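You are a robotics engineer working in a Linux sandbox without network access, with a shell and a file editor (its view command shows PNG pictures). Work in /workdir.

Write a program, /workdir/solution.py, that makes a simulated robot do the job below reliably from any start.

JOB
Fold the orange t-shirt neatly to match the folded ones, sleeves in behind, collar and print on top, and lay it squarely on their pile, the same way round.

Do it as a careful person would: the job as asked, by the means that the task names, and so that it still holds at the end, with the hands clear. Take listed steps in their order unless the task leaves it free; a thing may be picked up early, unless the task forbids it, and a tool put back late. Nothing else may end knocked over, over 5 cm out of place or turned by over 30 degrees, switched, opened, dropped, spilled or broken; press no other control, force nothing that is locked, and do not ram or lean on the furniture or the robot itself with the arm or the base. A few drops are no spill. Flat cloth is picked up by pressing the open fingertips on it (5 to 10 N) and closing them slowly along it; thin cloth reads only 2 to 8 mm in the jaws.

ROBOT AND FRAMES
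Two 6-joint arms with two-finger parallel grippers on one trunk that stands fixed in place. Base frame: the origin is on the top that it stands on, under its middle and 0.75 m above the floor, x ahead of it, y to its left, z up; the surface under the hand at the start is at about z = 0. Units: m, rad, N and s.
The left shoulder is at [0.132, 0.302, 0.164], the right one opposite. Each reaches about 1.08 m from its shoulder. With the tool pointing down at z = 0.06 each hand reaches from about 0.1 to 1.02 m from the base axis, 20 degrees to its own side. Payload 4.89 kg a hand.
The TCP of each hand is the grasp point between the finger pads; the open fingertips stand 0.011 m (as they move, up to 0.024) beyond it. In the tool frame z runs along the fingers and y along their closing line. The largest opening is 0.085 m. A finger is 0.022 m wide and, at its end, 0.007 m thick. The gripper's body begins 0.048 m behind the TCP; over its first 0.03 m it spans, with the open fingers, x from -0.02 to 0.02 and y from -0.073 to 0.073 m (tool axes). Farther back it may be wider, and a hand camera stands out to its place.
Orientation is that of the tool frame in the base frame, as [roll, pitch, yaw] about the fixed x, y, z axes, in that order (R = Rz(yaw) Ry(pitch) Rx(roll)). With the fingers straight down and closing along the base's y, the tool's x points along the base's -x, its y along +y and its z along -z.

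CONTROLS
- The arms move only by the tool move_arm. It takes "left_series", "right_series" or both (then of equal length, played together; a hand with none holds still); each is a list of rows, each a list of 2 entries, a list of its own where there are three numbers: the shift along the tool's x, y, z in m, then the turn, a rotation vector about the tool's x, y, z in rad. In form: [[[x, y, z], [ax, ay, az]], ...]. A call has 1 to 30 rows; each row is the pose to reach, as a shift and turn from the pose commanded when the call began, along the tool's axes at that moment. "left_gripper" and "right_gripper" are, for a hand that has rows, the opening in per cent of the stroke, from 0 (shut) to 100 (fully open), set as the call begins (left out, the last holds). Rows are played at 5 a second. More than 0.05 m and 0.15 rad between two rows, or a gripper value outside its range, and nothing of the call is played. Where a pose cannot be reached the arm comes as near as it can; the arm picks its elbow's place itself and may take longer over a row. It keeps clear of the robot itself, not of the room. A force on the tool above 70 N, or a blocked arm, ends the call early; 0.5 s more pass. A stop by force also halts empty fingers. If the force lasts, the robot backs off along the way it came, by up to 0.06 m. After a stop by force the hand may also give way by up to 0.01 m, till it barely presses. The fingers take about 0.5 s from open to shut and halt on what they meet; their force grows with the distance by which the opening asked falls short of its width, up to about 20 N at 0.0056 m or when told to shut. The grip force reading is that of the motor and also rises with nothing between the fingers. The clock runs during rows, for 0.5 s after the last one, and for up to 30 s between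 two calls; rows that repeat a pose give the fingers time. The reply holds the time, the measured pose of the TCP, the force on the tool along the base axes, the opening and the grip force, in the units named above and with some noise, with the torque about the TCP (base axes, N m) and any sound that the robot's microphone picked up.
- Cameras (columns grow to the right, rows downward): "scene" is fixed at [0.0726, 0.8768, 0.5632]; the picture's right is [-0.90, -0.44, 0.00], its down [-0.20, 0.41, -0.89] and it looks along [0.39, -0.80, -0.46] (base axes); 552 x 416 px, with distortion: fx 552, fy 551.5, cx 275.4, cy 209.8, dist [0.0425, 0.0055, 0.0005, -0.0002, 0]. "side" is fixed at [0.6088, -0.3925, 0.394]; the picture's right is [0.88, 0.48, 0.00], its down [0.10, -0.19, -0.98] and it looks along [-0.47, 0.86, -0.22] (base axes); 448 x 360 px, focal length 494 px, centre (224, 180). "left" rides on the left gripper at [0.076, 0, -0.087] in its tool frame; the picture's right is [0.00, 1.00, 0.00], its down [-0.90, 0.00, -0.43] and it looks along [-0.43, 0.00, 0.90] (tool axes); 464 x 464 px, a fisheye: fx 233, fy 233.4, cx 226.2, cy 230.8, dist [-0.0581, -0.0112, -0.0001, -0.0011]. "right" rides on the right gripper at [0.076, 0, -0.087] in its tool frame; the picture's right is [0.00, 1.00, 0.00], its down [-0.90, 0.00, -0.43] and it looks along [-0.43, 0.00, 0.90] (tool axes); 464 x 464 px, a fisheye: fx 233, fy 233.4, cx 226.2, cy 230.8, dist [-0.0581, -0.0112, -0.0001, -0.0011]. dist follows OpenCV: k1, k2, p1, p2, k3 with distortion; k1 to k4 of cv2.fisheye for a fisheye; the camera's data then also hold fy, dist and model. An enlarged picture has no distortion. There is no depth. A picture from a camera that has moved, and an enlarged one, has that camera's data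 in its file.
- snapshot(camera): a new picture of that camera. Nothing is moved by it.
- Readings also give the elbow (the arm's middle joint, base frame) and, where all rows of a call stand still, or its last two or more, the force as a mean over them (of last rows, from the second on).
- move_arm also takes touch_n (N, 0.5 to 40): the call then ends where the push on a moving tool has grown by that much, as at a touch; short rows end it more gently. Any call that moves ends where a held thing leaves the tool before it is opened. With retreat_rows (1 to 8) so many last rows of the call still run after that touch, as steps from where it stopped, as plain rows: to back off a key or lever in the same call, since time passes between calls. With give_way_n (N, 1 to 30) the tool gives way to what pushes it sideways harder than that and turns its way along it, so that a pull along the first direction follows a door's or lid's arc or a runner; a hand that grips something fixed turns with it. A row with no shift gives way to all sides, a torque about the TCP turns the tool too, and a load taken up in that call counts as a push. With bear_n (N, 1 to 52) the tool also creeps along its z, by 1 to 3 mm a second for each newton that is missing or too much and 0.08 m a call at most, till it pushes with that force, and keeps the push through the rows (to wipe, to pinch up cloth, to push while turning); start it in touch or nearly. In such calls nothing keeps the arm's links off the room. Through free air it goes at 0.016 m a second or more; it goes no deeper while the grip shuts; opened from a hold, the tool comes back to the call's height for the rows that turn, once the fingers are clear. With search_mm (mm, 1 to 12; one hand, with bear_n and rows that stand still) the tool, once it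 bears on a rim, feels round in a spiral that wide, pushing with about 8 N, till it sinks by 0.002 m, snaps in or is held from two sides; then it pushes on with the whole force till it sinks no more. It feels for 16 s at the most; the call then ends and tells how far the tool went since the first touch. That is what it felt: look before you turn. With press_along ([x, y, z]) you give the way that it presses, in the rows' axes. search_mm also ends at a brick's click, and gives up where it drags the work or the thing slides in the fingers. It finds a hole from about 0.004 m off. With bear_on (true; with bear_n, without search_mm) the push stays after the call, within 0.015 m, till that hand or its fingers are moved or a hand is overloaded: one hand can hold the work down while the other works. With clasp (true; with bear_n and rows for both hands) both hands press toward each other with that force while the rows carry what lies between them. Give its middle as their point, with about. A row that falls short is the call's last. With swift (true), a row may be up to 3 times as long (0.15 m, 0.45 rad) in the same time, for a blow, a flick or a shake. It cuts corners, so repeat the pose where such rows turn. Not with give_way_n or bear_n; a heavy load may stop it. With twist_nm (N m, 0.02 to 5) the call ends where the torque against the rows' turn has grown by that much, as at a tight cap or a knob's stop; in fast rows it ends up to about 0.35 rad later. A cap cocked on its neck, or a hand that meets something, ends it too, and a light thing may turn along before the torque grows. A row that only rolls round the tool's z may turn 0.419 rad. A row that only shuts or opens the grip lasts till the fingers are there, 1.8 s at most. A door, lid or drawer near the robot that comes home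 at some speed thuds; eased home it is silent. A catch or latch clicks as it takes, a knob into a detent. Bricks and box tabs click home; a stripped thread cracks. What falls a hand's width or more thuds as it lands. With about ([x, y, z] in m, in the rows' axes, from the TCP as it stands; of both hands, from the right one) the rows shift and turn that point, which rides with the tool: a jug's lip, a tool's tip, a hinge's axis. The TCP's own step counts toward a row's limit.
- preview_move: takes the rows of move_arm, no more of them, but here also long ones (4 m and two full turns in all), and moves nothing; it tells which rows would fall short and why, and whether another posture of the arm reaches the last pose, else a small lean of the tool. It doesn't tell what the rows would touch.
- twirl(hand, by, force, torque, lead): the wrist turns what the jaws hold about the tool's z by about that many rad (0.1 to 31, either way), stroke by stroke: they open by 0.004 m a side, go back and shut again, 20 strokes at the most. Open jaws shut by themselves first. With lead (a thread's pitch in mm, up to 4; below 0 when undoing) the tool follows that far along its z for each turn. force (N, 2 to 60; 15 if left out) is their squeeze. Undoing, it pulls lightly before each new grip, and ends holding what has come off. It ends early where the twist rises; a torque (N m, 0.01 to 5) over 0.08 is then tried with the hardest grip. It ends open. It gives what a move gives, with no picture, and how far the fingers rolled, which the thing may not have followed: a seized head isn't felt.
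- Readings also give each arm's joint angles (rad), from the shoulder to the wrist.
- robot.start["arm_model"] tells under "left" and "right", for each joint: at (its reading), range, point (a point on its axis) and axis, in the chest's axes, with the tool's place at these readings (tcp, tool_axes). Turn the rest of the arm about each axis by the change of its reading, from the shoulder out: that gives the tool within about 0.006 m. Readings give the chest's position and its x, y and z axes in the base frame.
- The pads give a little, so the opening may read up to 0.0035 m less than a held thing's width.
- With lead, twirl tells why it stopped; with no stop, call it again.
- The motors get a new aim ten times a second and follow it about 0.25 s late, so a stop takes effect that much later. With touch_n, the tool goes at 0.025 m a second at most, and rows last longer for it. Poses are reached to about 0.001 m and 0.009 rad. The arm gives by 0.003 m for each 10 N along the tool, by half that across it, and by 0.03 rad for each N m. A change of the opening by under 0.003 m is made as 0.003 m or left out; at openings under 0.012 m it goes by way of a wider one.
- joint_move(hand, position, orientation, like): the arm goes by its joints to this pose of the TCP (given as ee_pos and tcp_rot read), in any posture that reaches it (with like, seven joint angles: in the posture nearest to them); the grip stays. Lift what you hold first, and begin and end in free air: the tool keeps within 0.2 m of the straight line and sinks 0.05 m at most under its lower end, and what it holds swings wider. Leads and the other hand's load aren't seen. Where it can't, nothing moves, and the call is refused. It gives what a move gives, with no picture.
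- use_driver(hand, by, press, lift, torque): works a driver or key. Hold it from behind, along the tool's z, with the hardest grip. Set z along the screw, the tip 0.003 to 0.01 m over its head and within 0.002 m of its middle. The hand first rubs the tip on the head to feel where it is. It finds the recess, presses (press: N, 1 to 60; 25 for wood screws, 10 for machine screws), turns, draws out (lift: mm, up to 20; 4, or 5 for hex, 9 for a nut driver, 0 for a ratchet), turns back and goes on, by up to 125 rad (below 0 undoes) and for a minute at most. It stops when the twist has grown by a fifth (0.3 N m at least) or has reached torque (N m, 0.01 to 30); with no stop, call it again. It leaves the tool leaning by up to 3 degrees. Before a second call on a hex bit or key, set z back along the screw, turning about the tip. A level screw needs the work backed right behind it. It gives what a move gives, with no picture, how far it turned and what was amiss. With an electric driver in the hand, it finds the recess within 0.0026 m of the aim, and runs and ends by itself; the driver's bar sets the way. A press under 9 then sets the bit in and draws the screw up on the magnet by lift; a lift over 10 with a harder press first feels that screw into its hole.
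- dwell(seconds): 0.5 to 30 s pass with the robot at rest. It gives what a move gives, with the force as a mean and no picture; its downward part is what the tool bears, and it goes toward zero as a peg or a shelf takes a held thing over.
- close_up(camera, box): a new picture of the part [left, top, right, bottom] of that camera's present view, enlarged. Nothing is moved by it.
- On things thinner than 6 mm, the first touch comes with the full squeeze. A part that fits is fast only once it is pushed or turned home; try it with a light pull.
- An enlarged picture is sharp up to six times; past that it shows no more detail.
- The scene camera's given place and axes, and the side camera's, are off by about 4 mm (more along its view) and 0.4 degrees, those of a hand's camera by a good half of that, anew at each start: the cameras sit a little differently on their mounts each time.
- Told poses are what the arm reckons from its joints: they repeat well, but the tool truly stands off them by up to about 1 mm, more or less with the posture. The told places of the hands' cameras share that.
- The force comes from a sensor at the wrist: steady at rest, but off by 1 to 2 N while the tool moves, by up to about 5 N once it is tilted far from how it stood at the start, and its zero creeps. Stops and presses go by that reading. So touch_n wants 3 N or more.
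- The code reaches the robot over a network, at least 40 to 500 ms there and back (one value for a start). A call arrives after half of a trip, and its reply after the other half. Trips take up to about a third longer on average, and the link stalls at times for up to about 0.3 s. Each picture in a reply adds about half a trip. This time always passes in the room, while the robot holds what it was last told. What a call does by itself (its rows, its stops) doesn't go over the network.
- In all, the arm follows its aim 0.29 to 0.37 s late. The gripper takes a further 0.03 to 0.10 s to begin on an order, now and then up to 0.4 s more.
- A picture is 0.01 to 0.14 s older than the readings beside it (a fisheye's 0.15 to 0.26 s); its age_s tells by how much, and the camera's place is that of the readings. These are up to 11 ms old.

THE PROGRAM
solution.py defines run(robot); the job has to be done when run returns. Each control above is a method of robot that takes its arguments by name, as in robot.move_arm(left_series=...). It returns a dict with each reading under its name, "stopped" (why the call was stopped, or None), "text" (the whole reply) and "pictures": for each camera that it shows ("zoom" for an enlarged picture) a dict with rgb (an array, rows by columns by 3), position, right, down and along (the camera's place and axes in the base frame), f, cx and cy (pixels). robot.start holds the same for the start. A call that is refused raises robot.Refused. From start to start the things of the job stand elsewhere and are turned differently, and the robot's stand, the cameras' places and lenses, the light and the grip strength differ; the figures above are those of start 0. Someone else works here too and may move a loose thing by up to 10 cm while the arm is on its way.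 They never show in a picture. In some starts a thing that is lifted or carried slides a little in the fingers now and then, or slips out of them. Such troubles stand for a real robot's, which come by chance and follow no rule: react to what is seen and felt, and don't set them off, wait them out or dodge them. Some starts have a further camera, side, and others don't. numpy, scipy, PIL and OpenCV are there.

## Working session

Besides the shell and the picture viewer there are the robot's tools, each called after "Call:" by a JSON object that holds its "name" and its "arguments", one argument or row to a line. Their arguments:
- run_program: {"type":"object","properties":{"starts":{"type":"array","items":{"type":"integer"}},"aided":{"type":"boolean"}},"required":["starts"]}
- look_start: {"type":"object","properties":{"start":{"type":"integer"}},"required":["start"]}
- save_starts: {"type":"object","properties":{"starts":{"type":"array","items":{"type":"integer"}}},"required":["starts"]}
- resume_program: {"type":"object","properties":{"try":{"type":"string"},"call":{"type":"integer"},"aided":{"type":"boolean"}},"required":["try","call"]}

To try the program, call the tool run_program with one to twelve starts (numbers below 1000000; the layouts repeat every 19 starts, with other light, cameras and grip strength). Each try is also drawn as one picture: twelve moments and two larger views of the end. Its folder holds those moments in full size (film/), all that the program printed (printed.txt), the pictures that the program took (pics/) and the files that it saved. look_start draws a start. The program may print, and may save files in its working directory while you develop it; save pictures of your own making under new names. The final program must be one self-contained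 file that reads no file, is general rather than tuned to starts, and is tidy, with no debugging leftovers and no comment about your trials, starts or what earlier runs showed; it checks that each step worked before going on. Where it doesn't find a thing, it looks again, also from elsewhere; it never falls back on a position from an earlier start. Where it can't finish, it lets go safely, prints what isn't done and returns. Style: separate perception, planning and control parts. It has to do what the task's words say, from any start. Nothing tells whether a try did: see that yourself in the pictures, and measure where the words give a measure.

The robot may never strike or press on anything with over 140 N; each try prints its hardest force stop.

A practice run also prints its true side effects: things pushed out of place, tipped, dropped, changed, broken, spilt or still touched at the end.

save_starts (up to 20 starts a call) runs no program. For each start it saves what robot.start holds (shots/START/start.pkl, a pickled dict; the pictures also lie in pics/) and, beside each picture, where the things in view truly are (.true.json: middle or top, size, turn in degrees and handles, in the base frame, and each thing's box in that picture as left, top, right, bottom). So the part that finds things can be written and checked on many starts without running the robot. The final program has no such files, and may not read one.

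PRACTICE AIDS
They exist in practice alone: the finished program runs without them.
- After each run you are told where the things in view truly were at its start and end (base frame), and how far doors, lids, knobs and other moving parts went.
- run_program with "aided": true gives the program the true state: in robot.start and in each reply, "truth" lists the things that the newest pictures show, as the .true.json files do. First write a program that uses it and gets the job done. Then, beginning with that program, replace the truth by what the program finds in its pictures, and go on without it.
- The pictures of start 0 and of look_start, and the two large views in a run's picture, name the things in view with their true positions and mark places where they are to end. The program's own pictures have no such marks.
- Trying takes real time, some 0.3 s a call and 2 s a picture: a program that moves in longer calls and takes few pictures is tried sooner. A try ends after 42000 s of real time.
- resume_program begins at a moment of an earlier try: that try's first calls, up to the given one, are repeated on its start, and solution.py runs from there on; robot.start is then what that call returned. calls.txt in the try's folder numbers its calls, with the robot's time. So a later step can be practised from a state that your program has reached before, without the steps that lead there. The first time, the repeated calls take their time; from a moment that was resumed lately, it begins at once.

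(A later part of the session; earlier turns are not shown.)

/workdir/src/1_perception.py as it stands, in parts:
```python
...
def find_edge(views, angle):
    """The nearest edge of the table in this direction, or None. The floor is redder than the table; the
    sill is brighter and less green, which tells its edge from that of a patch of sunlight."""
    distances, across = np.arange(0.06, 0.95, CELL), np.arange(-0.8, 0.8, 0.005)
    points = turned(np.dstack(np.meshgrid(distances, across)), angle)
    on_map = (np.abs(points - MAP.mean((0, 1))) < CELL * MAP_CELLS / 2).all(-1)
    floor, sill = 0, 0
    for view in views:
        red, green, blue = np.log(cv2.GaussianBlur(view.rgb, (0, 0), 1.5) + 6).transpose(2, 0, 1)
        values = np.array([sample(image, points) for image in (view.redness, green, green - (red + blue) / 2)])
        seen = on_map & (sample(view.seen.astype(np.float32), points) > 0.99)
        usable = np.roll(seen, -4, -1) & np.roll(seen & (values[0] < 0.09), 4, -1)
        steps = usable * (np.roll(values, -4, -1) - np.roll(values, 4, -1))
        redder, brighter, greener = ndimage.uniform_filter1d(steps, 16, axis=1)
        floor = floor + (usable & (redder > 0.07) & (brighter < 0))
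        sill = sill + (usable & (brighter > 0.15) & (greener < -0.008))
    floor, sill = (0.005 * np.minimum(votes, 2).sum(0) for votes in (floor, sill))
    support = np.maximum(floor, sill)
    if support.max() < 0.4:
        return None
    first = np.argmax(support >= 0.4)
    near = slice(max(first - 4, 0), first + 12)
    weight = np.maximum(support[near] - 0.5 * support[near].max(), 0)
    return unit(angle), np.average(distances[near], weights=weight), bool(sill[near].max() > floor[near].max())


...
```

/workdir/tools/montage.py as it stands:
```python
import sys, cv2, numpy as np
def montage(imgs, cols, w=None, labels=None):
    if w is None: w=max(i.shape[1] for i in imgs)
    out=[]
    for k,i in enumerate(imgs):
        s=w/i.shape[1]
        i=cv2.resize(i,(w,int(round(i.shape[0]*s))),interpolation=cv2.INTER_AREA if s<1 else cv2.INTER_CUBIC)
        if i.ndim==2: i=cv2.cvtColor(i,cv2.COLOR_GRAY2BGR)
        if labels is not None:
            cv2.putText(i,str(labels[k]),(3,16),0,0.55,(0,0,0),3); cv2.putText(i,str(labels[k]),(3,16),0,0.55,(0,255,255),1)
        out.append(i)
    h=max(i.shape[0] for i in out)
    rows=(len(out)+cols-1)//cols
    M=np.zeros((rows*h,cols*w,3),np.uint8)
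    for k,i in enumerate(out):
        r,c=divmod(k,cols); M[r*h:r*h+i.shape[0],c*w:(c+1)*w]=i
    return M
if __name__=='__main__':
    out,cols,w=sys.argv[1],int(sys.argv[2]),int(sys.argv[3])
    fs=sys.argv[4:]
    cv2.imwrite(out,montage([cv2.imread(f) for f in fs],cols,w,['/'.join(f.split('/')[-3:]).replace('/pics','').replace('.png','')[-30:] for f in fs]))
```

View /workdir/viz/a.png

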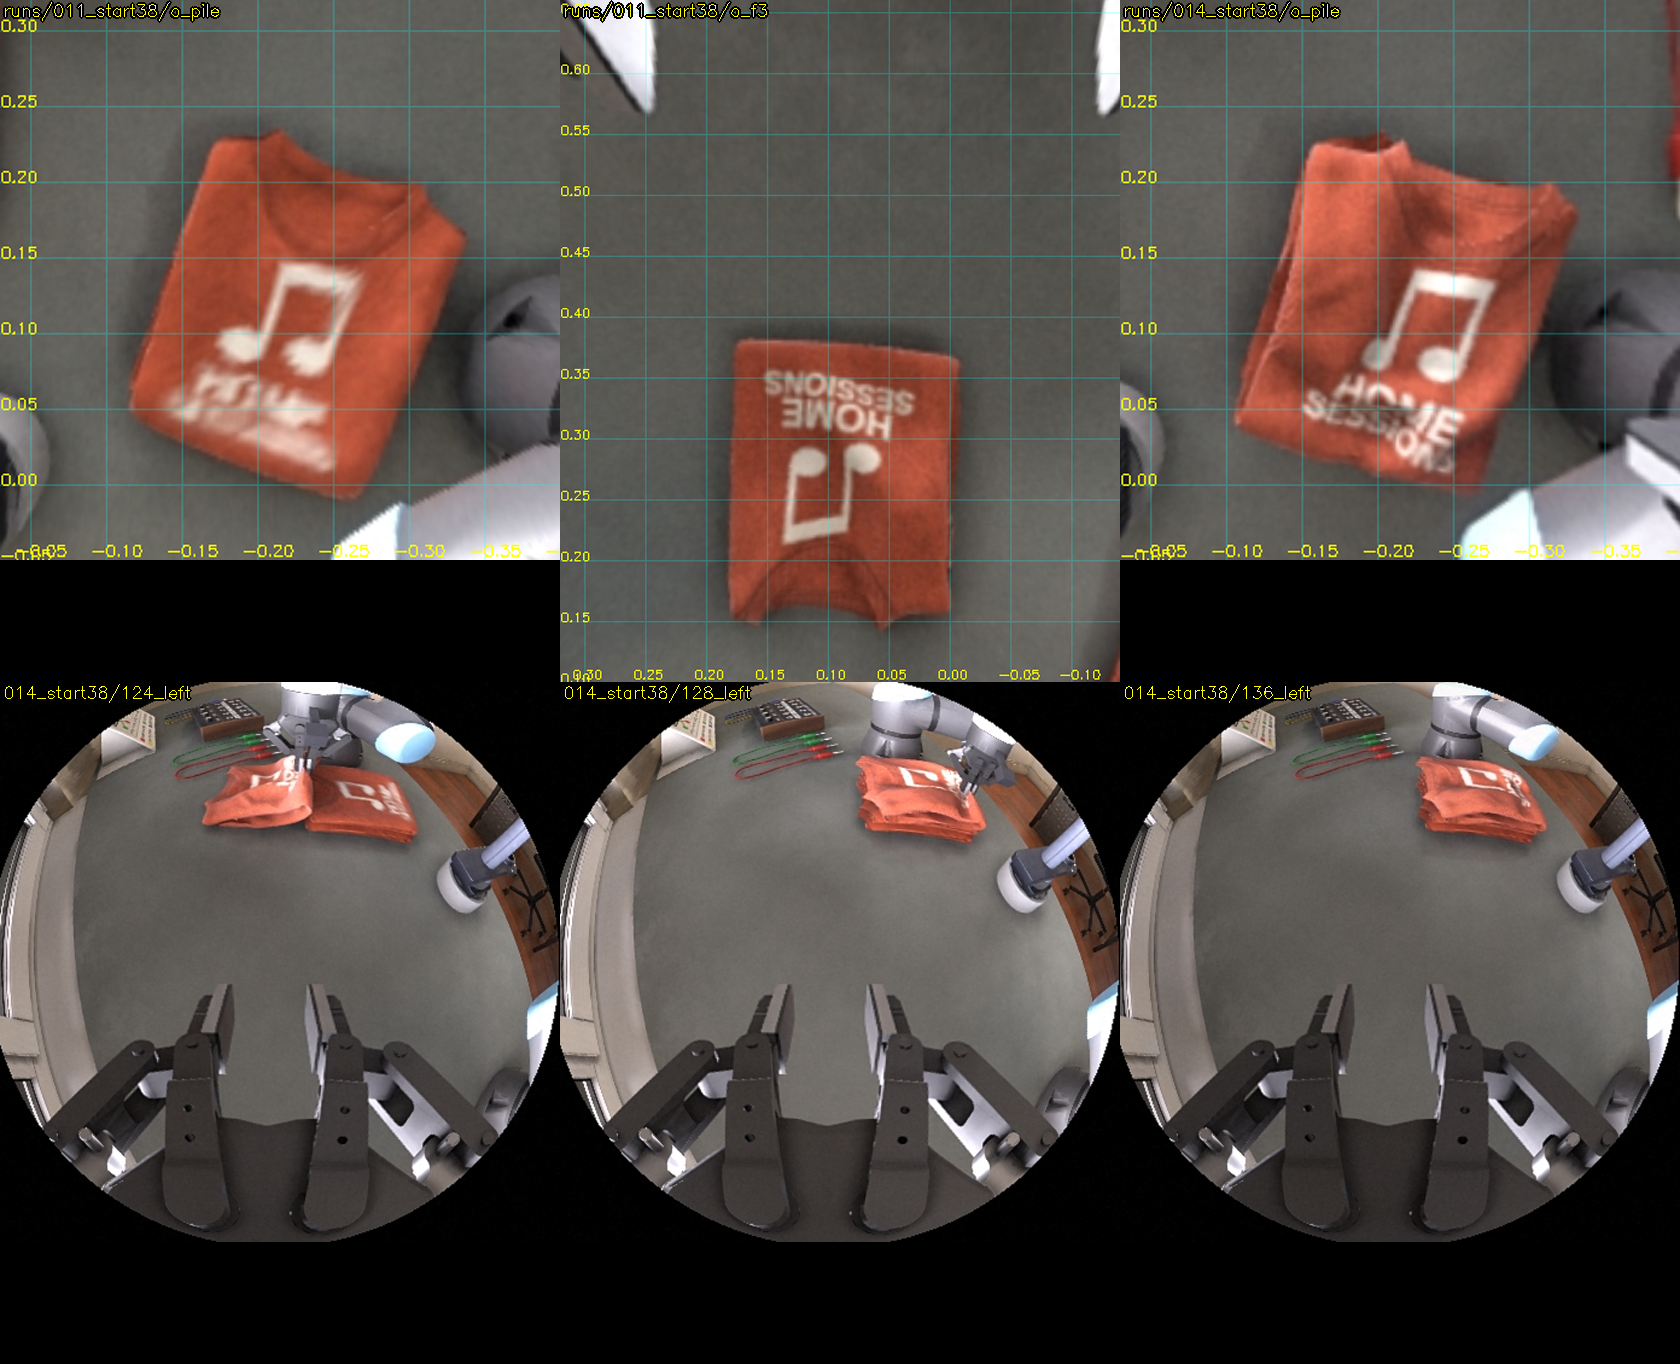

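```bash
cd /workdir/src; python3 - <<'E'
s=open('1_perception.py').read()
s=s.replace('''    floor, sill = (0.005 * np.minimum(votes, 2).sum(0) for votes in (floor, sill))
    support = np.maximum(floor, sill)
    if support.max() < 0.4:
        return None
    first = np.argmax(support >= 0.4)
''','''    floor, sill = (ndimage.grey_opening(ndimage.grey_closing(votes, (9, 1)), (64, 1), mode="constant").sum(0)
                   for votes in (floor, sill))
    support = np.maximum(floor, sill)
    if not support.any():
        return None
    first = np.argmax(support > 0)
''').replace('''"""The nearest edge of the table in this direction, or None. The floor is redder than the table; the
    sill is brighter and less green, which tells its edge from that of a patch of sunlight."""''','''"""The nearest long, straight edge of the table in this direction, or None. The floor is redder than the
    table; the sill is brighter and less green, which tells its edge from that of a patch of sunlight."""''')
open('1_perception.py','w').write(s)
E
cd /workdir; python3 dev/t1.py 2>&1 | sed 's/np.float64//g; s/array//g; s/[()]//g'
```

```text
0 [90.0, 0.492, False, -0.0, 0.682, True] [[0.291, 0.339], 90.0, [0.198, 0.163], [ 0.108, -0.222], -20.4, [0.209, 0.178]] 1 0.2 0.6
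1 [45.0, 0.496, False, 135.0, 0.325, False, -45.0, 0.48, True] [[-0.263, -0.056], -25.6, [0.219, 0.177]] 1 0.2 0.7
2 [45.0, 0.497, False, 135.0, 0.311, False, -45.0, 0.484, True] [[-0.223, -0.036], -26.4, [0.202, 0.174]] 1 0.2 0.6
3 [45.0, 0.548, False, 135.0, 0.375, False, -45.0, 0.432, True] [[-0.225, -0.028], -47.8, [0.217, 0.176]] 1 0.1 0.7
4 [45.0, 0.547, False, 135.0, 0.377, False, -45.0, 0.434, True] [[-0.242, -0.01 ], -50.3, [0.219, 0.179]] 1 0.1 0.7
5 [90.0, 0.496, False, -0.0, 0.678, True] [[ 0.105, -0.197], -24.1, [0.207, 0.176]] 1 0.1 0.6
6 [45.0, 0.494, False, 135.0, 0.317, False, -45.0, 0.48, True] [[-0.239, -0.03 ], -41.9, [0.205, 0.174]] 1 0.1 0.6
7 [45.0, 0.446, False, 135.0, 0.376, False, -45.0, 0.433, True] [[-0.287, -0.05 ], -11.7, [0.221, 0.177]] 1 0.1 0.6
8 [45.0, 0.497, False, 135.0, 0.331, False, -45.0, 0.479, True] [[-0.213, -0.092], -43.4, [0.215, 0.179]] 1 0.1 0.7
9 [45.5, 0.498, False, 135.5, 0.315, False, -44.5, 0.478, True] [[-0.212, -0.062], -25.4, [0.211, 0.173]] 1 0.1 0.6
10 [45.0, 0.498, False, 135.0, 0.316, False, -45.0, 0.481, True] [[-0.209, -0.077], -31.6, [0.212, 0.174]] 1 0.1 0.6
11 [45.0, 0.498, False, 135.0, 0.326, False, -45.0, 0.48, True] [[-0.241, -0.067], -37.4, [0.218, 0.179]] 1 0.1 0.6
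12 [180.0, 0.071, False, -0.0, 0.729, True, 90.0, 0.651, False] [[ 0.181, -0.07 ], 1.0, [0.208, 0.175]] 1 0.1 0.6
13 [90.0, 0.499, False, -0.0, 0.677, True] [[ 0.131, -0.207], -19.9, [0.208, 0.175]] 1 0.1 0.6
14 [45.0, 0.493, False, 135.0, 0.323, False, -45.0, 0.477, True] [[-0.237, -0.039], -34.0, [0.216, 0.175]] 1 0.1 0.7
15 [45.0, 0.544, False, 135.0, 0.378, False, -45.0, 0.429, True] [[-0.202, -0.053], -54.0, [0.213, 0.177]] 1 0.2 0.6
16 [90.0, 0.5, False, -0.0, 0.681, True] [[ 0.12 , -0.188], 14.3, [0.21 , 0.176]] 1 0.1 0.6
17 [45.0, 0.445, False, 135.0, 0.365, False, -45.0, 0.432, True] [[-0.269, -0.058], -25.2, [0.215, 0.173]] 1 0.1 0.6
18 [45.0, 0.497, False, 135.0, 0.319, False, -45.0, 0.479, True] [[-0.213, -0.061], -30.1, [0.215, 0.176]] 1 0.1 0.6
```

```bash
cd /workdir; ls; ls src dev tools; cat src/0_head.py
```

```text
dev
pics
runs
shots
solution.py
src
start0
tools
viz
dev:
__pycache__
arm.py
e11.py
e14.py
lib.py
rooms.pkl
survey.py
t1.py

src:
0_head.py
1_perception.py

tools:
__pycache__
cam.py
last
montage.py
"""Fold the orange t-shirt like the folded ones and lay it on their pile.

The shirt is drawn out of its heap, spread face down in a free lane of the table, folded in from both sides
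and then in half, and drawn by its fold onto the pile. Every step starts from a new picture.

A hand's pose is (x, y, z, yaw, lean x, lean y). At yaw 0 the fingers close along y and the camera rides on
the -x side. The lean is how far the wrist is tipped away from above the fingertips, in rad.
"""

import itertools
from dataclasses import dataclass

import cv2
import numpy as np
from scipy import ndimage, optimize
from scipy.spatial.transform import Rotation


class Trouble(Exception):
    """A step did not work out; the message says what is amiss."""


class Slipped(Trouble):
    """The cloth has left a hand's fingers."""


# ======================================================================================================
# Geometry of the robot and the shirt
# ======================================================================================================

UP = np.array([0.0, 0.0, 1.0])
FINGERS_DOWN = np.diag([-1.0, 1.0, -1.0])
QUARTER = np.pi / 2

HANDS = ("left", "right")
OTHER = {"left": "right", "right": "left"}
SIDE = {"left": 1.0, "right": -1.0}
SHOULDER = {hand: np.array([0.06, 0.42 * SIDE[hand], 0.164]) for hand in HANDS}
UPPER_ARM, FOREARM, WRIST_OFFSET, WRIST_LINK, TOOL_LENGTH = 0.425, 0.392, 0.134, 0.1, 0.242
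STROKE = 0.085
CAMERA_PLACE = np.array([0.076, 0.0, -0.087])
CAMERA_AXIS = np.array([-0.43, 0.0, 0.903])

# Radius and number of the balls that stand for each link, from the arm's foot to its wrist.
LINKS = ((0.072, 3), (0.06, 4), (0.052, 9), (0.06, 4), (0.042, 9), (0.042, 4), (0.042, 3), (0.042, 4))
# Balls for the gripper and its camera: x, y, z in the tool frame, how y follows the opening, and radius.
GRIPPER = np.array(
    [[0.0, side * y, z, side * follow, radius] for side in (-1, 1) for y, z, follow, radius in
     ((0.004, 0.006, 0.5, 0.014), (0.006, -0.014, 0.5, 0.016), (0.016, -0.04, 0.43, 0.019),
      (0.036, -0.066, 0.17, 0.022), (0.015, -0.08, 0.0, 0.03))]
    + [[0.04, 0.0, -0.11, 0.0, 0.022], [0.078, 0.0, -0.097, 0.0, 0.026]])
BALL_RADII = np.concatenate([np.full(count, radius) for radius, count in LINKS] + [GRIPPER[:, 4]])
NEAR_BALLS, ARM_BALLS, WRIST_BALLS = slice(0, 16), slice(7, None), slice(29, None)

# The post between the arms, its foot and its bracket, as capsules: two ends and a radius.
POST = (((-0.007, 0.0, 0.1), (-0.217, 0.0, 1.0), 0.018),
        ((0.0, 0.0, 0.0), (0.0, 0.0, 0.025), 0.052),
        ((0.052, 0.0, 0.095), (-0.03, 0.0, 0.095), 0.028),
        ((-0.06, 0.0, 0.1), (-0.068, 0.0, 0.1), 0.034))

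# The window stands this far beyond the table's edge, and its handle within these heights.
WINDOW_SETBACK, HANDLE_SETBACK, HANDLE_HEIGHTS = 0.133, 0.1, (0.3, 0.46)

# Half of the flat shirt's outline without the sleeves: along from the hem, and across from the middle.
HEM_HALF, BODY_LENGTH, ARMPIT = 0.155, 0.435, 0.255
BODY_SIDE = ((0.0, HEM_HALF), (ARMPIT, 0.16))
SHOULDER_LINE = ((0.435, 0.055), (0.403, 0.125))
SLEEVE_MIDDLE, SLEEVE_END = 0.315, 0.215
FOLD_LINE = 0.088
# Heights at which the outlines show.
FLAT_LEVEL, PACKET_LEVEL, HEAP_LEVEL, PILE_LEVEL = 0.004, 0.012, 0.04, 0.032


def unit(angle):
    return np.stack([np.cos(angle), np.sin(angle)], axis=-1)


def heading(vector):
    return np.arctan2(vector[..., 1], vector[..., 0])


def length(vector):
    return np.linalg.norm(vector, axis=-1)


def wrap(angle):
    return (angle + np.pi) % (2 * np.pi) - np.pi


def turned(points, angle):
    points = np.asarray(points, float)
    return points[..., :1] * unit(angle) + points[..., 1:] * unit(angle + QUARTER)


def shortfall(value, wanted):
    return np.maximum(wanted - value, 0.0)


@dataclass
class Frame:
    """A place and a direction on the table; its coordinates run along that direction and to its left."""

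    origin: np.ndarray
    angle: float

    def to_base(self, local):
        return self.origin + turned(local, self.angle)

    def to_local(self, points):
        return turned(points - self.origin, -self.angle)

    def pose(self, along, across, z, yaw=0.0, lean=(0.0, 0.0)):
        return np.array([*self.to_base((along, across)), z, self.angle + yaw, *turned(lean, self.angle)])


@dataclass
class Packet:
    """A folded shirt: its frame lies in its middle and points to its collar."""

    frame: Frame
    size: np.ndarray

    def corners(self, grow=0.0):
        return self.frame.to_base(np.array([(1, 1), (-1, 1), (-1, -1), (1, -1)]) * (self.size / 2 + grow))


def tool_axes(poses):
    """Rotation matrices of the tool for poses of any leading shape."""
    flat = poses.reshape(-1, 6)
    zero = np.zeros(len(flat))
    lean = Rotation.from_rotvec(np.stack([-flat[:, 5], flat[:, 4], zero], axis=-1))
    yaw = Rotation.from_rotvec(np.stack([zero, zero, flat[:, 3]], axis=-1))
    return ((lean * yaw).as_matrix() @ FINGERS_DOWN).reshape(poses.shape[:-1] + (3, 3))


def fingertip_reach(opening, lean):
    """How far the lowest edge of the fingertips lies under the TCP."""
    beyond = np.sqrt(0.057 ** 2 - (opening / 2 - 0.005) ** 2) - 0.033
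    return beyond * np.cos(lean) + 0.011 * np.sin(lean)


def arm_balls(hand, poses, opening=0.045):
    """Centres of the balls that stand for an arm at these poses, and how far it is from its joints' limits."""
    side, shoulder = SIDE[hand], SHOULDER[hand]
    tcp, axes = poses[..., :3], tool_axes(poses)
    fingers = axes[..., 2]
    wrist = tcp - TOOL_LENGTH * fingers
    span = length((wrist - shoulder)[..., :2])
    swing = heading(wrist - shoulder) + side * np.arcsin(WRIST_OFFSET / np.maximum(span, WRIST_OFFSET))
    out = np.stack([np.cos(swing), np.sin(swing), 0 * swing], axis=-1)
    inward = side * np.cross(out, UP)

    def raised(angle):
        return np.cos(angle)[..., None] * out + np.sin(angle)[..., None] * UP

    knuckle = wrist - WRIST_LINK * raised(np.arctan2((fingers * out).sum(-1), -fingers[..., 2]))
    ahead, above = ((knuckle - shoulder) * out).sum(-1), knuckle[..., 2] - shoulder[2]
    reach = np.hypot(ahead, above)
    bend = np.clip((UPPER_ARM ** 2 + reach ** 2 - FOREARM ** 2) / (2 * UPPER_ARM * reach), -1, 1)
    elbow = shoulder + UPPER_ARM * raised(np.arctan2(above, ahead) + np.arccos(bend))
    forearm_end, shoulder = knuckle - WRIST_OFFSET * inward, shoulder + 0 * out
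    ends = ((shoulder - 0.13 * UP, shoulder + 0.01 * UP), (shoulder, shoulder + 0.15 * inward),
            (shoulder + 0.138 * inward, elbow + 0.138 * inward), (elbow + 0.15 * inward, elbow),
            (elbow + 0.007 * inward, forearm_end + 0.007 * inward), (forearm_end - 0.01 * inward, knuckle),
            (1.15 * knuckle - 0.15 * wrist, wrist), (wrist - 0.015 * fingers, tcp - 0.11 * fingers))
    links = [np.linspace(first, last, count, axis=-2) for (first, last), (_, count) in zip(ends, LINKS)]
    gripper = GRIPPER[:, :3] + opening * np.outer(GRIPPER[:, 3], (0, 1, 0))
    gripper = tcp[..., None, :] + gripper @ np.swapaxes(axes, -1, -2)
    roll = np.abs(swing - poses[..., 3])
    slack = np.min([0.83 - reach, reach - 0.11, span - 0.13, 0.15 * (3.05 - roll)], axis=0)
    return np.concatenate(links + [gripper], axis=-2), slack


def post_gap(points):
    gaps = []
    for first, last, radius in POST:
        axis, offset = np.subtract(last, first), points - first
        along = np.clip(offset @ axis / (axis @ axis), 0, 1)
        gaps.append(length(offset - along[..., None] * axis) - radius)
    return np.min(gaps, axis=0)


def ball_gap(centres, part, other_centres, other_part):
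    """The least gap between a part of one arm's balls and a part of another's."""
    a, b = centres[..., part, :].astype(np.float32), other_centres[..., other_part, :].astype(np.float32)
    squares = (a * a).sum(-1)[..., None] + (b * b).sum(-1)[..., None, :] - 2 * a @ np.swapaxes(b, -1, -2)
    radii = (BALL_RADII[part, None] + BALL_RADII[other_part]).astype(np.float32)
    return (np.sqrt(np.maximum(squares, 0)) - radii).min(axis=(-1, -2))
```

```bash
cd /workdir; cat src/1_perception.py
```

```text
# ======================================================================================================
# Perception
# ======================================================================================================

CELL, MAP_CORNER, MAP_CELLS = 0.002, np.array([-0.55, -0.6]), 700
MAP = MAP_CORNER + CELL * np.dstack(np.meshgrid(np.arange(MAP_CELLS), np.arange(MAP_CELLS)))
FIELD_OF_VIEW = 1.03
POST_BALLS = np.concatenate([np.linspace((*first, radius), (*last, radius), count)
                             for (first, last, radius), count in zip(POST, (50, 1, 5, 1))])


def sample(image, points):
    """The values of a map at these places."""
    cells = (points - MAP_CORNER) / CELL
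    return ndimage.map_coordinates(image, [cells[..., 1], cells[..., 0]], order=1, mode="nearest")


def morph(mask, operation, radius):
    kernel = cv2.getStructuringElement(cv2.MORPH_ELLIPSE, (2 * round(radius / CELL) + 1,) * 2)
    return cv2.morphologyEx(mask.astype(np.uint8), operation, kernel).astype(bool)


def distance_from(mask):
    """A map of the distance from a region, negative inside it."""
    outside, inside = (cv2.distanceTransform(part.astype(np.uint8), cv2.DIST_L2, 5) for part in (~mask, mask))
    return CELL * np.where(mask, 0.5 - inside, outside - 0.5)


def box_distance(local, size):
    excess = np.abs(local) - size / 2
    return length(np.maximum(excess, 0)) + np.minimum(excess.max(-1), 0)


def hidden(camera, points, balls, radii):
    """Which points lie behind a ball as the camera sees them."""
    rays, offsets = points - camera[..., None, :], balls - camera[..., None, :]
    along = (rays / length(rays)[..., None]) @ np.swapaxes(offsets, -1, -2)
    tangent = (offsets ** 2).sum(-1) - radii ** 2
    return (along > np.sqrt(np.where(tangent > 0, tangent, np.inf))[..., None, :]).any(-1)


class View:
    """A hand camera's picture, redrawn from straight above as a map of a level plane."""

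    def __init__(self, picture, arms, height):
        camera = np.asarray(picture["position"])
        self.backdrop = camera[:2] + (MAP - camera[:2]) * camera[2] / (camera[2] - height)
        points = np.dstack([MAP, np.full(MAP.shape[:2], height)])
        axes = np.array([picture["right"], picture["down"], picture["along"]])
        x, y, z = np.moveaxis((points - camera) @ axes.T, -1, 0)
        radius = np.hypot(x, y) + 1e-9
        angle = np.arctan2(radius, z)
        scale = angle * np.polyval([*picture["dist"][::-1], 1.0], angle ** 2) / radius
        column, row = picture["cx"] + picture["f"] * scale * x, picture["cy"] + picture["fy"] * scale * y
        rgb = cv2.GaussianBlur(picture["rgb"].astype(np.float32), (0, 0), 0.7)
        self.rgb = cv2.remap(rgb, column.astype(np.float32), row.astype(np.float32), cv2.INTER_LINEAR)
        self.redness = (self.rgb[..., 0] - self.rgb[..., 1]) / (self.rgb[..., 0] + self.rgb[..., 1] + 10)

        balls = np.concatenate([*arms, POST_BALLS[:, :3]])
        radii = 1.08 * np.concatenate([BALL_RADII, BALL_RADII, POST_BALLS[:, 3]])
        covered = hidden(camera, points[2::4, 2::4].reshape(-1, 3), balls, radii).reshape(MAP_CELLS // 4, -1)
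        in_picture = (np.minimum(column, row) > 0) & (column < rgb.shape[1] - 1) & (row < rgb.shape[0] - 1)
        self.seen = (angle < FIELD_OF_VIEW) & in_picture & ~covered.repeat(4, 0).repeat(4, 1)


class Table:
    """The table's edges, each as (outward direction, distance from the origin, whether a sill adjoins it)."""

    def __init__(self, edges):
        self.edges = edges

    def inside(self, points, sill=0.0):
        depths = [edge + sill * has_sill - points @ outward for outward, edge, has_sill in self.edges]
        return np.min(depths + [np.ones(points.shape[:-1])], axis=0)

    def window_gap(self, points):
        low, high = HANDLE_HEIGHTS
        off_handle = np.maximum(low - points[..., 2], points[..., 2] - high)
        setback = np.interp(off_handle, (0.0, 0.06), (HANDLE_SETBACK, WINDOW_SETBACK))
        gaps = [edge + setback - points[..., :2] @ outward for outward, edge, has_sill in self.edges if has_sill]
        return np.min(gaps + [np.ones(points.shape[:-1])], axis=0)


def table_direction(views):
    """The direction of the longest straight line on which the table's grey gives way to the floor's brown."""
    places, normals = [], []
    for view in views:
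        floor = cv2.GaussianBlur(np.clip(view.redness, 0.05, 0.18), (0, 0), 2.5)
        slope = np.dstack(np.gradient(floor)[::-1])
        edge = (length(slope) > 0.012) & morph(view.seen, cv2.MORPH_ERODE, 0.012)
        places.append(MAP[edge])
        normals.append(heading(slope[edge]))
    places, normals = np.concatenate(places), np.concatenate(normals)

    def support(angle):
        offsets = places[np.abs(wrap(normals - angle)) < 0.2] @ unit(angle)
        return (np.histogram(offsets, np.arange(0.0, 1.0, 0.004))[0].astype(float) ** 2).sum()

    return max(np.radians(np.arange(0, 360, 0.5)), key=support)


def find_edge(views, angle):
    """The nearest long, straight edge of the table in this direction, or None. The floor is redder than the
    table; the sill is brighter and less green, which tells its edge from that of a patch of sunlight."""
    distances, across = np.arange(0.06, 0.95, CELL), np.arange(-0.8, 0.8, 0.005)
    points = turned(np.dstack(np.meshgrid(distances, across)), angle)
    on_map = (np.abs(points - MAP.mean((0, 1))) < CELL * MAP_CELLS / 2).all(-1)
    floor, sill = 0, 0
    for view in views:
        red, green, blue = np.log(cv2.GaussianBlur(view.rgb, (0, 0), 1.5) + 6).transpose(2, 0, 1)
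        values = np.array([sample(image, points) for image in (view.redness, green, green - (red + blue) / 2)])
        seen = on_map & (sample(view.seen.astype(np.float32), points) > 0.99)
        usable = np.roll(seen, -4, -1) & np.roll(seen & (values[0] < 0.09), 4, -1)
        steps = usable * (np.roll(values, -4, -1) - np.roll(values, 4, -1))
        redder, brighter, greener = ndimage.uniform_filter1d(steps, 16, axis=1)
        floor = floor + (usable & (redder > 0.07) & (brighter < 0))
        sill = sill + (usable & (brighter > 0.15) & (greener < -0.008))
    floor, sill = (ndimage.grey_opening(ndimage.grey_closing(votes, (9, 1)), (64, 1), mode="constant").sum(0)
                   for votes in (floor, sill))
    support = np.maximum(floor, sill)
    if not support.any():
        return None
    first = np.argmax(support > 0)
    near = slice(max(first - 4, 0), first + 12)
    weight = np.maximum(support[near] - 0.5 * support[near].max(), 0)
    return unit(angle), np.average(distances[near], weights=weight), bool(sill[near].max() > floor[near].max())


def find_table(views):
    direction = table_direction(views)
    edges = [find_edge(views, direction + quarter * QUARTER) for quarter in range(4)]
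    return Table([edge for edge in edges if edge is not None])


class Cloth:
    """One connected piece of orange cloth in a view, with the white print that shows on it."""

    def __init__(self, contour, orange, view):
        self.mask = cv2.fillPoly(np.zeros(orange.shape, np.uint8), [contour], 1).astype(bool)
        self.seen = view.seen
        self.outline = MAP_CORNER + CELL * contour[:, 0]
        self.centre = MAP[self.mask].mean(0)
        self.area = self.mask.sum() * CELL ** 2
        self.span = 2 * CELL * cv2.minEnclosingCircle(contour)[1]
        self.whole = view.seen[morph(self.mask, cv2.MORPH_DILATE, 0.006)].all()
        self.white = MAP[morph(self.mask, cv2.MORPH_ERODE, 0.006) & ~orange & view.seen]
        self.shows_print = len(self.white) * CELL ** 2 > 0.0015

    def farthest(self, angle):
        return self.outline[np.argmax(self.outline @ unit(angle))]


def orange_in(view, table):
    """Where the view shows orange on the table or its sill. Sunlight bleaches the cloth, so bright places
    need less redness."""
    on_top, on_top_or_sill = (view.seen & (table.inside(view.backdrop, sill) > 0.004) for sill in (0.0, 0.1))
    grey = view.redness[on_top & (view.redness < 0.12)]
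    needed = np.interp(view.rgb[..., 0], (228, 252), (0.19, 0.07))
    needed = np.where(on_top, needed, np.maximum(needed, 0.14))
    return on_top_or_sill & (view.redness - (np.median(grey) if len(grey) else 0.0) > needed)


def solid(orange):
    """The orange without its print's gaps and without thin things."""
    return morph(morph(orange, cv2.MORPH_CLOSE, 0.008), cv2.MORPH_OPEN, 0.004)


def find_cloths(view, table, without=None):
    orange = orange_in(view, table)
    mask = solid(orange)
    if without is not None:
        mask &= box_distance(without.frame.to_local(MAP), without.size) > 0.01
    contours = cv2.findContours(mask.astype(np.uint8), cv2.RETR_EXTERNAL, cv2.CHAIN_APPROX_NONE)[0]
    return [Cloth(contour, orange, view) for contour in contours if cv2.contourArea(contour) * CELL ** 2 > 0.012]


def find_clutter(views, table, cloths):
    """A map of the red and green things on the table other than the cloths."""
    clutter = np.zeros(MAP.shape[:2], bool)
    for view in views:
        red_or_green = np.abs(view.redness - np.median(view.redness[view.seen])) > 0.1
        clutter |= red_or_green & morph(view.seen, cv2.MORPH_ERODE, 0.02) & (table.inside(MAP) > 0.03)
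    for cloth in cloths:
        clutter &= distance_from(cloth.mask) > 0.04
    return clutter


def has_moved(cloth, view, table, place):
    """Whether the cloth's edge around a place is no longer where it was."""
    around = view.seen & cloth.seen & (length(MAP - place) < 0.07)
    changed = around & (solid(orange_in(view, table)) != cloth.mask)
    return morph(changed, cv2.MORPH_OPEN, 0.012).any()


def fit_packet(cloth):
    """The rectangle that a folded shirt makes, or None. Its print lies toward the end away from the collar."""
    (x, y), size, degrees = cv2.minAreaRect((1000 * cloth.outline).astype(np.float32))
    guess = [x / 1000, y / 1000, np.radians(degrees) + QUARTER * (size[1] > size[0]), max(size) / 1000, min(size) / 1000]
    fit = optimize.least_squares(lambda box: box_distance(Frame(box[:2], box[2]).to_local(cloth.outline), box[3:]),
                                 guess, loss="soft_l1", f_scale=0.002)
    frame, size = Frame(fit.x[:2], fit.x[2]), fit.x[3:]
    if not cloth.shows_print or np.median(np.abs(fit.fun)) > 0.005 or np.abs(size - (0.23, 0.185)).max() > 0.05:
        return None
    backward = frame.to_local(cloth.white.mean(0))[0] > 0
    return Packet(Frame(frame.origin, wrap(frame.angle + np.pi * backward)), size)


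def find_cuff(heap):
    """The middle of a heap, and the direction in which a cuff sticks out of its bulk."""
    bulk = morph(heap.mask, cv2.MORPH_OPEN, 0.056)
    if not bulk.any():
        return heap.centre, 0.0
    middle, beyond = MAP[bulk].mean(0), np.maximum(distance_from(bulk)[heap.mask], 0)
    directions = heading(MAP[heap.mask] - middle)
    angles = np.radians(np.arange(0, 360, 2))
    weights = [beyond @ np.exp(-(wrap(directions - angle) / 0.35) ** 2) for angle in angles]
    return middle, angles[np.argmax(weights)]


def shirt_outline(folded):
    """Points on the outline of the shirt without its sleeves, with the given sides (+1, -1) folded in."""
    points = []
    for side in (1, -1):
        lines = [((0.0, 0.0), (0.0, HEM_HALF)), BODY_SIDE, SHOULDER_LINE]
        if side in folded:
            lines = [((0.0, 0.0), (0.0, FOLD_LINE)), ((0.0, FOLD_LINE), (0.4, FOLD_LINE)), (SHOULDER_LINE[0], (0.42, 0.08))]
        points += [np.linspace(a, b, round(length(np.subtract(b, a)) / 0.012)) * (1, side) for a, b in lines]
    return np.concatenate(points)


def fit_shirt(cloth, guess=None, folded=()):
    """The frame of the spread shirt, from its hem toward its collar, and how far the outline is off at worst."""
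    distance, outline = distance_from(cloth.mask), shirt_outline(folded)
    angles = np.radians(np.arange(0, 360, 20)) if guess is None else [guess.angle]
    starts = [[*(cloth.centre - 0.225 * unit(angle)), angle] for angle in angles]
    starts += [] if guess is None else [[*guess.origin, guess.angle]]
    fits = [optimize.least_squares(lambda pose: sample(distance, Frame(pose[:2], pose[2]).to_base(outline)), start,
                                   loss="soft_l1", f_scale=0.004, x_scale=(1, 1, 5), diff_step=1e-4) for start in starts]
    best = min(fits, key=lambda fit: fit.cost)
    return Frame(best.x[:2], wrap(best.x[2])), np.percentile(np.abs(best.fun), 96)


def find_hem(cloth):
    """The two ends of a straight edge that is as long as the hem and square to its sides, or None.
    Seen from that edge into the cloth, the left end comes first."""
    run = np.concatenate([[0], np.cumsum(length(np.diff(cloth.outline, axis=0)))])
    outline = np.stack([np.interp(np.arange(0, run[-1], 0.004), run, axis) for axis in cloth.outline.T], axis=-1)
    if cv2.contourArea(outline.astype(np.float32), oriented=True) < 0:
        outline = outline[::-1]
    turn = wrap(heading(np.roll(outline, -12, 0) - outline) - heading(outline - np.roll(outline, 12, 0)))
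    corners = np.flatnonzero((turn == ndimage.maximum_filter1d(turn, 25, mode="wrap")) & (turn > 0.85))
    best, least = None, 0.075
    for first, last in zip(corners, np.roll(corners, -1)):
        chord = outline[last] - outline[first]
        frame = Frame(outline[first] + chord / 2, heading(chord) + QUARTER)
        local, count = frame.to_local(np.roll(outline, -first, 0)), (last - first) % len(outline)
        sides = local.take([-15, -30, count + 15, count + 30], axis=0, mode="wrap")
        square = np.array([(0.06, 1), (0.12, 1), (0.06, -1), (0.12, -1)]) * (1, length(chord) / 2)
        misfit = 0.6 * abs(length(chord) - 2 * HEM_HALF) + np.abs(local[:count + 1, 0]).max() + length(sides - square).mean()
        if misfit < least:
            best, least = outline[[first, last]], misfit
    return best
```

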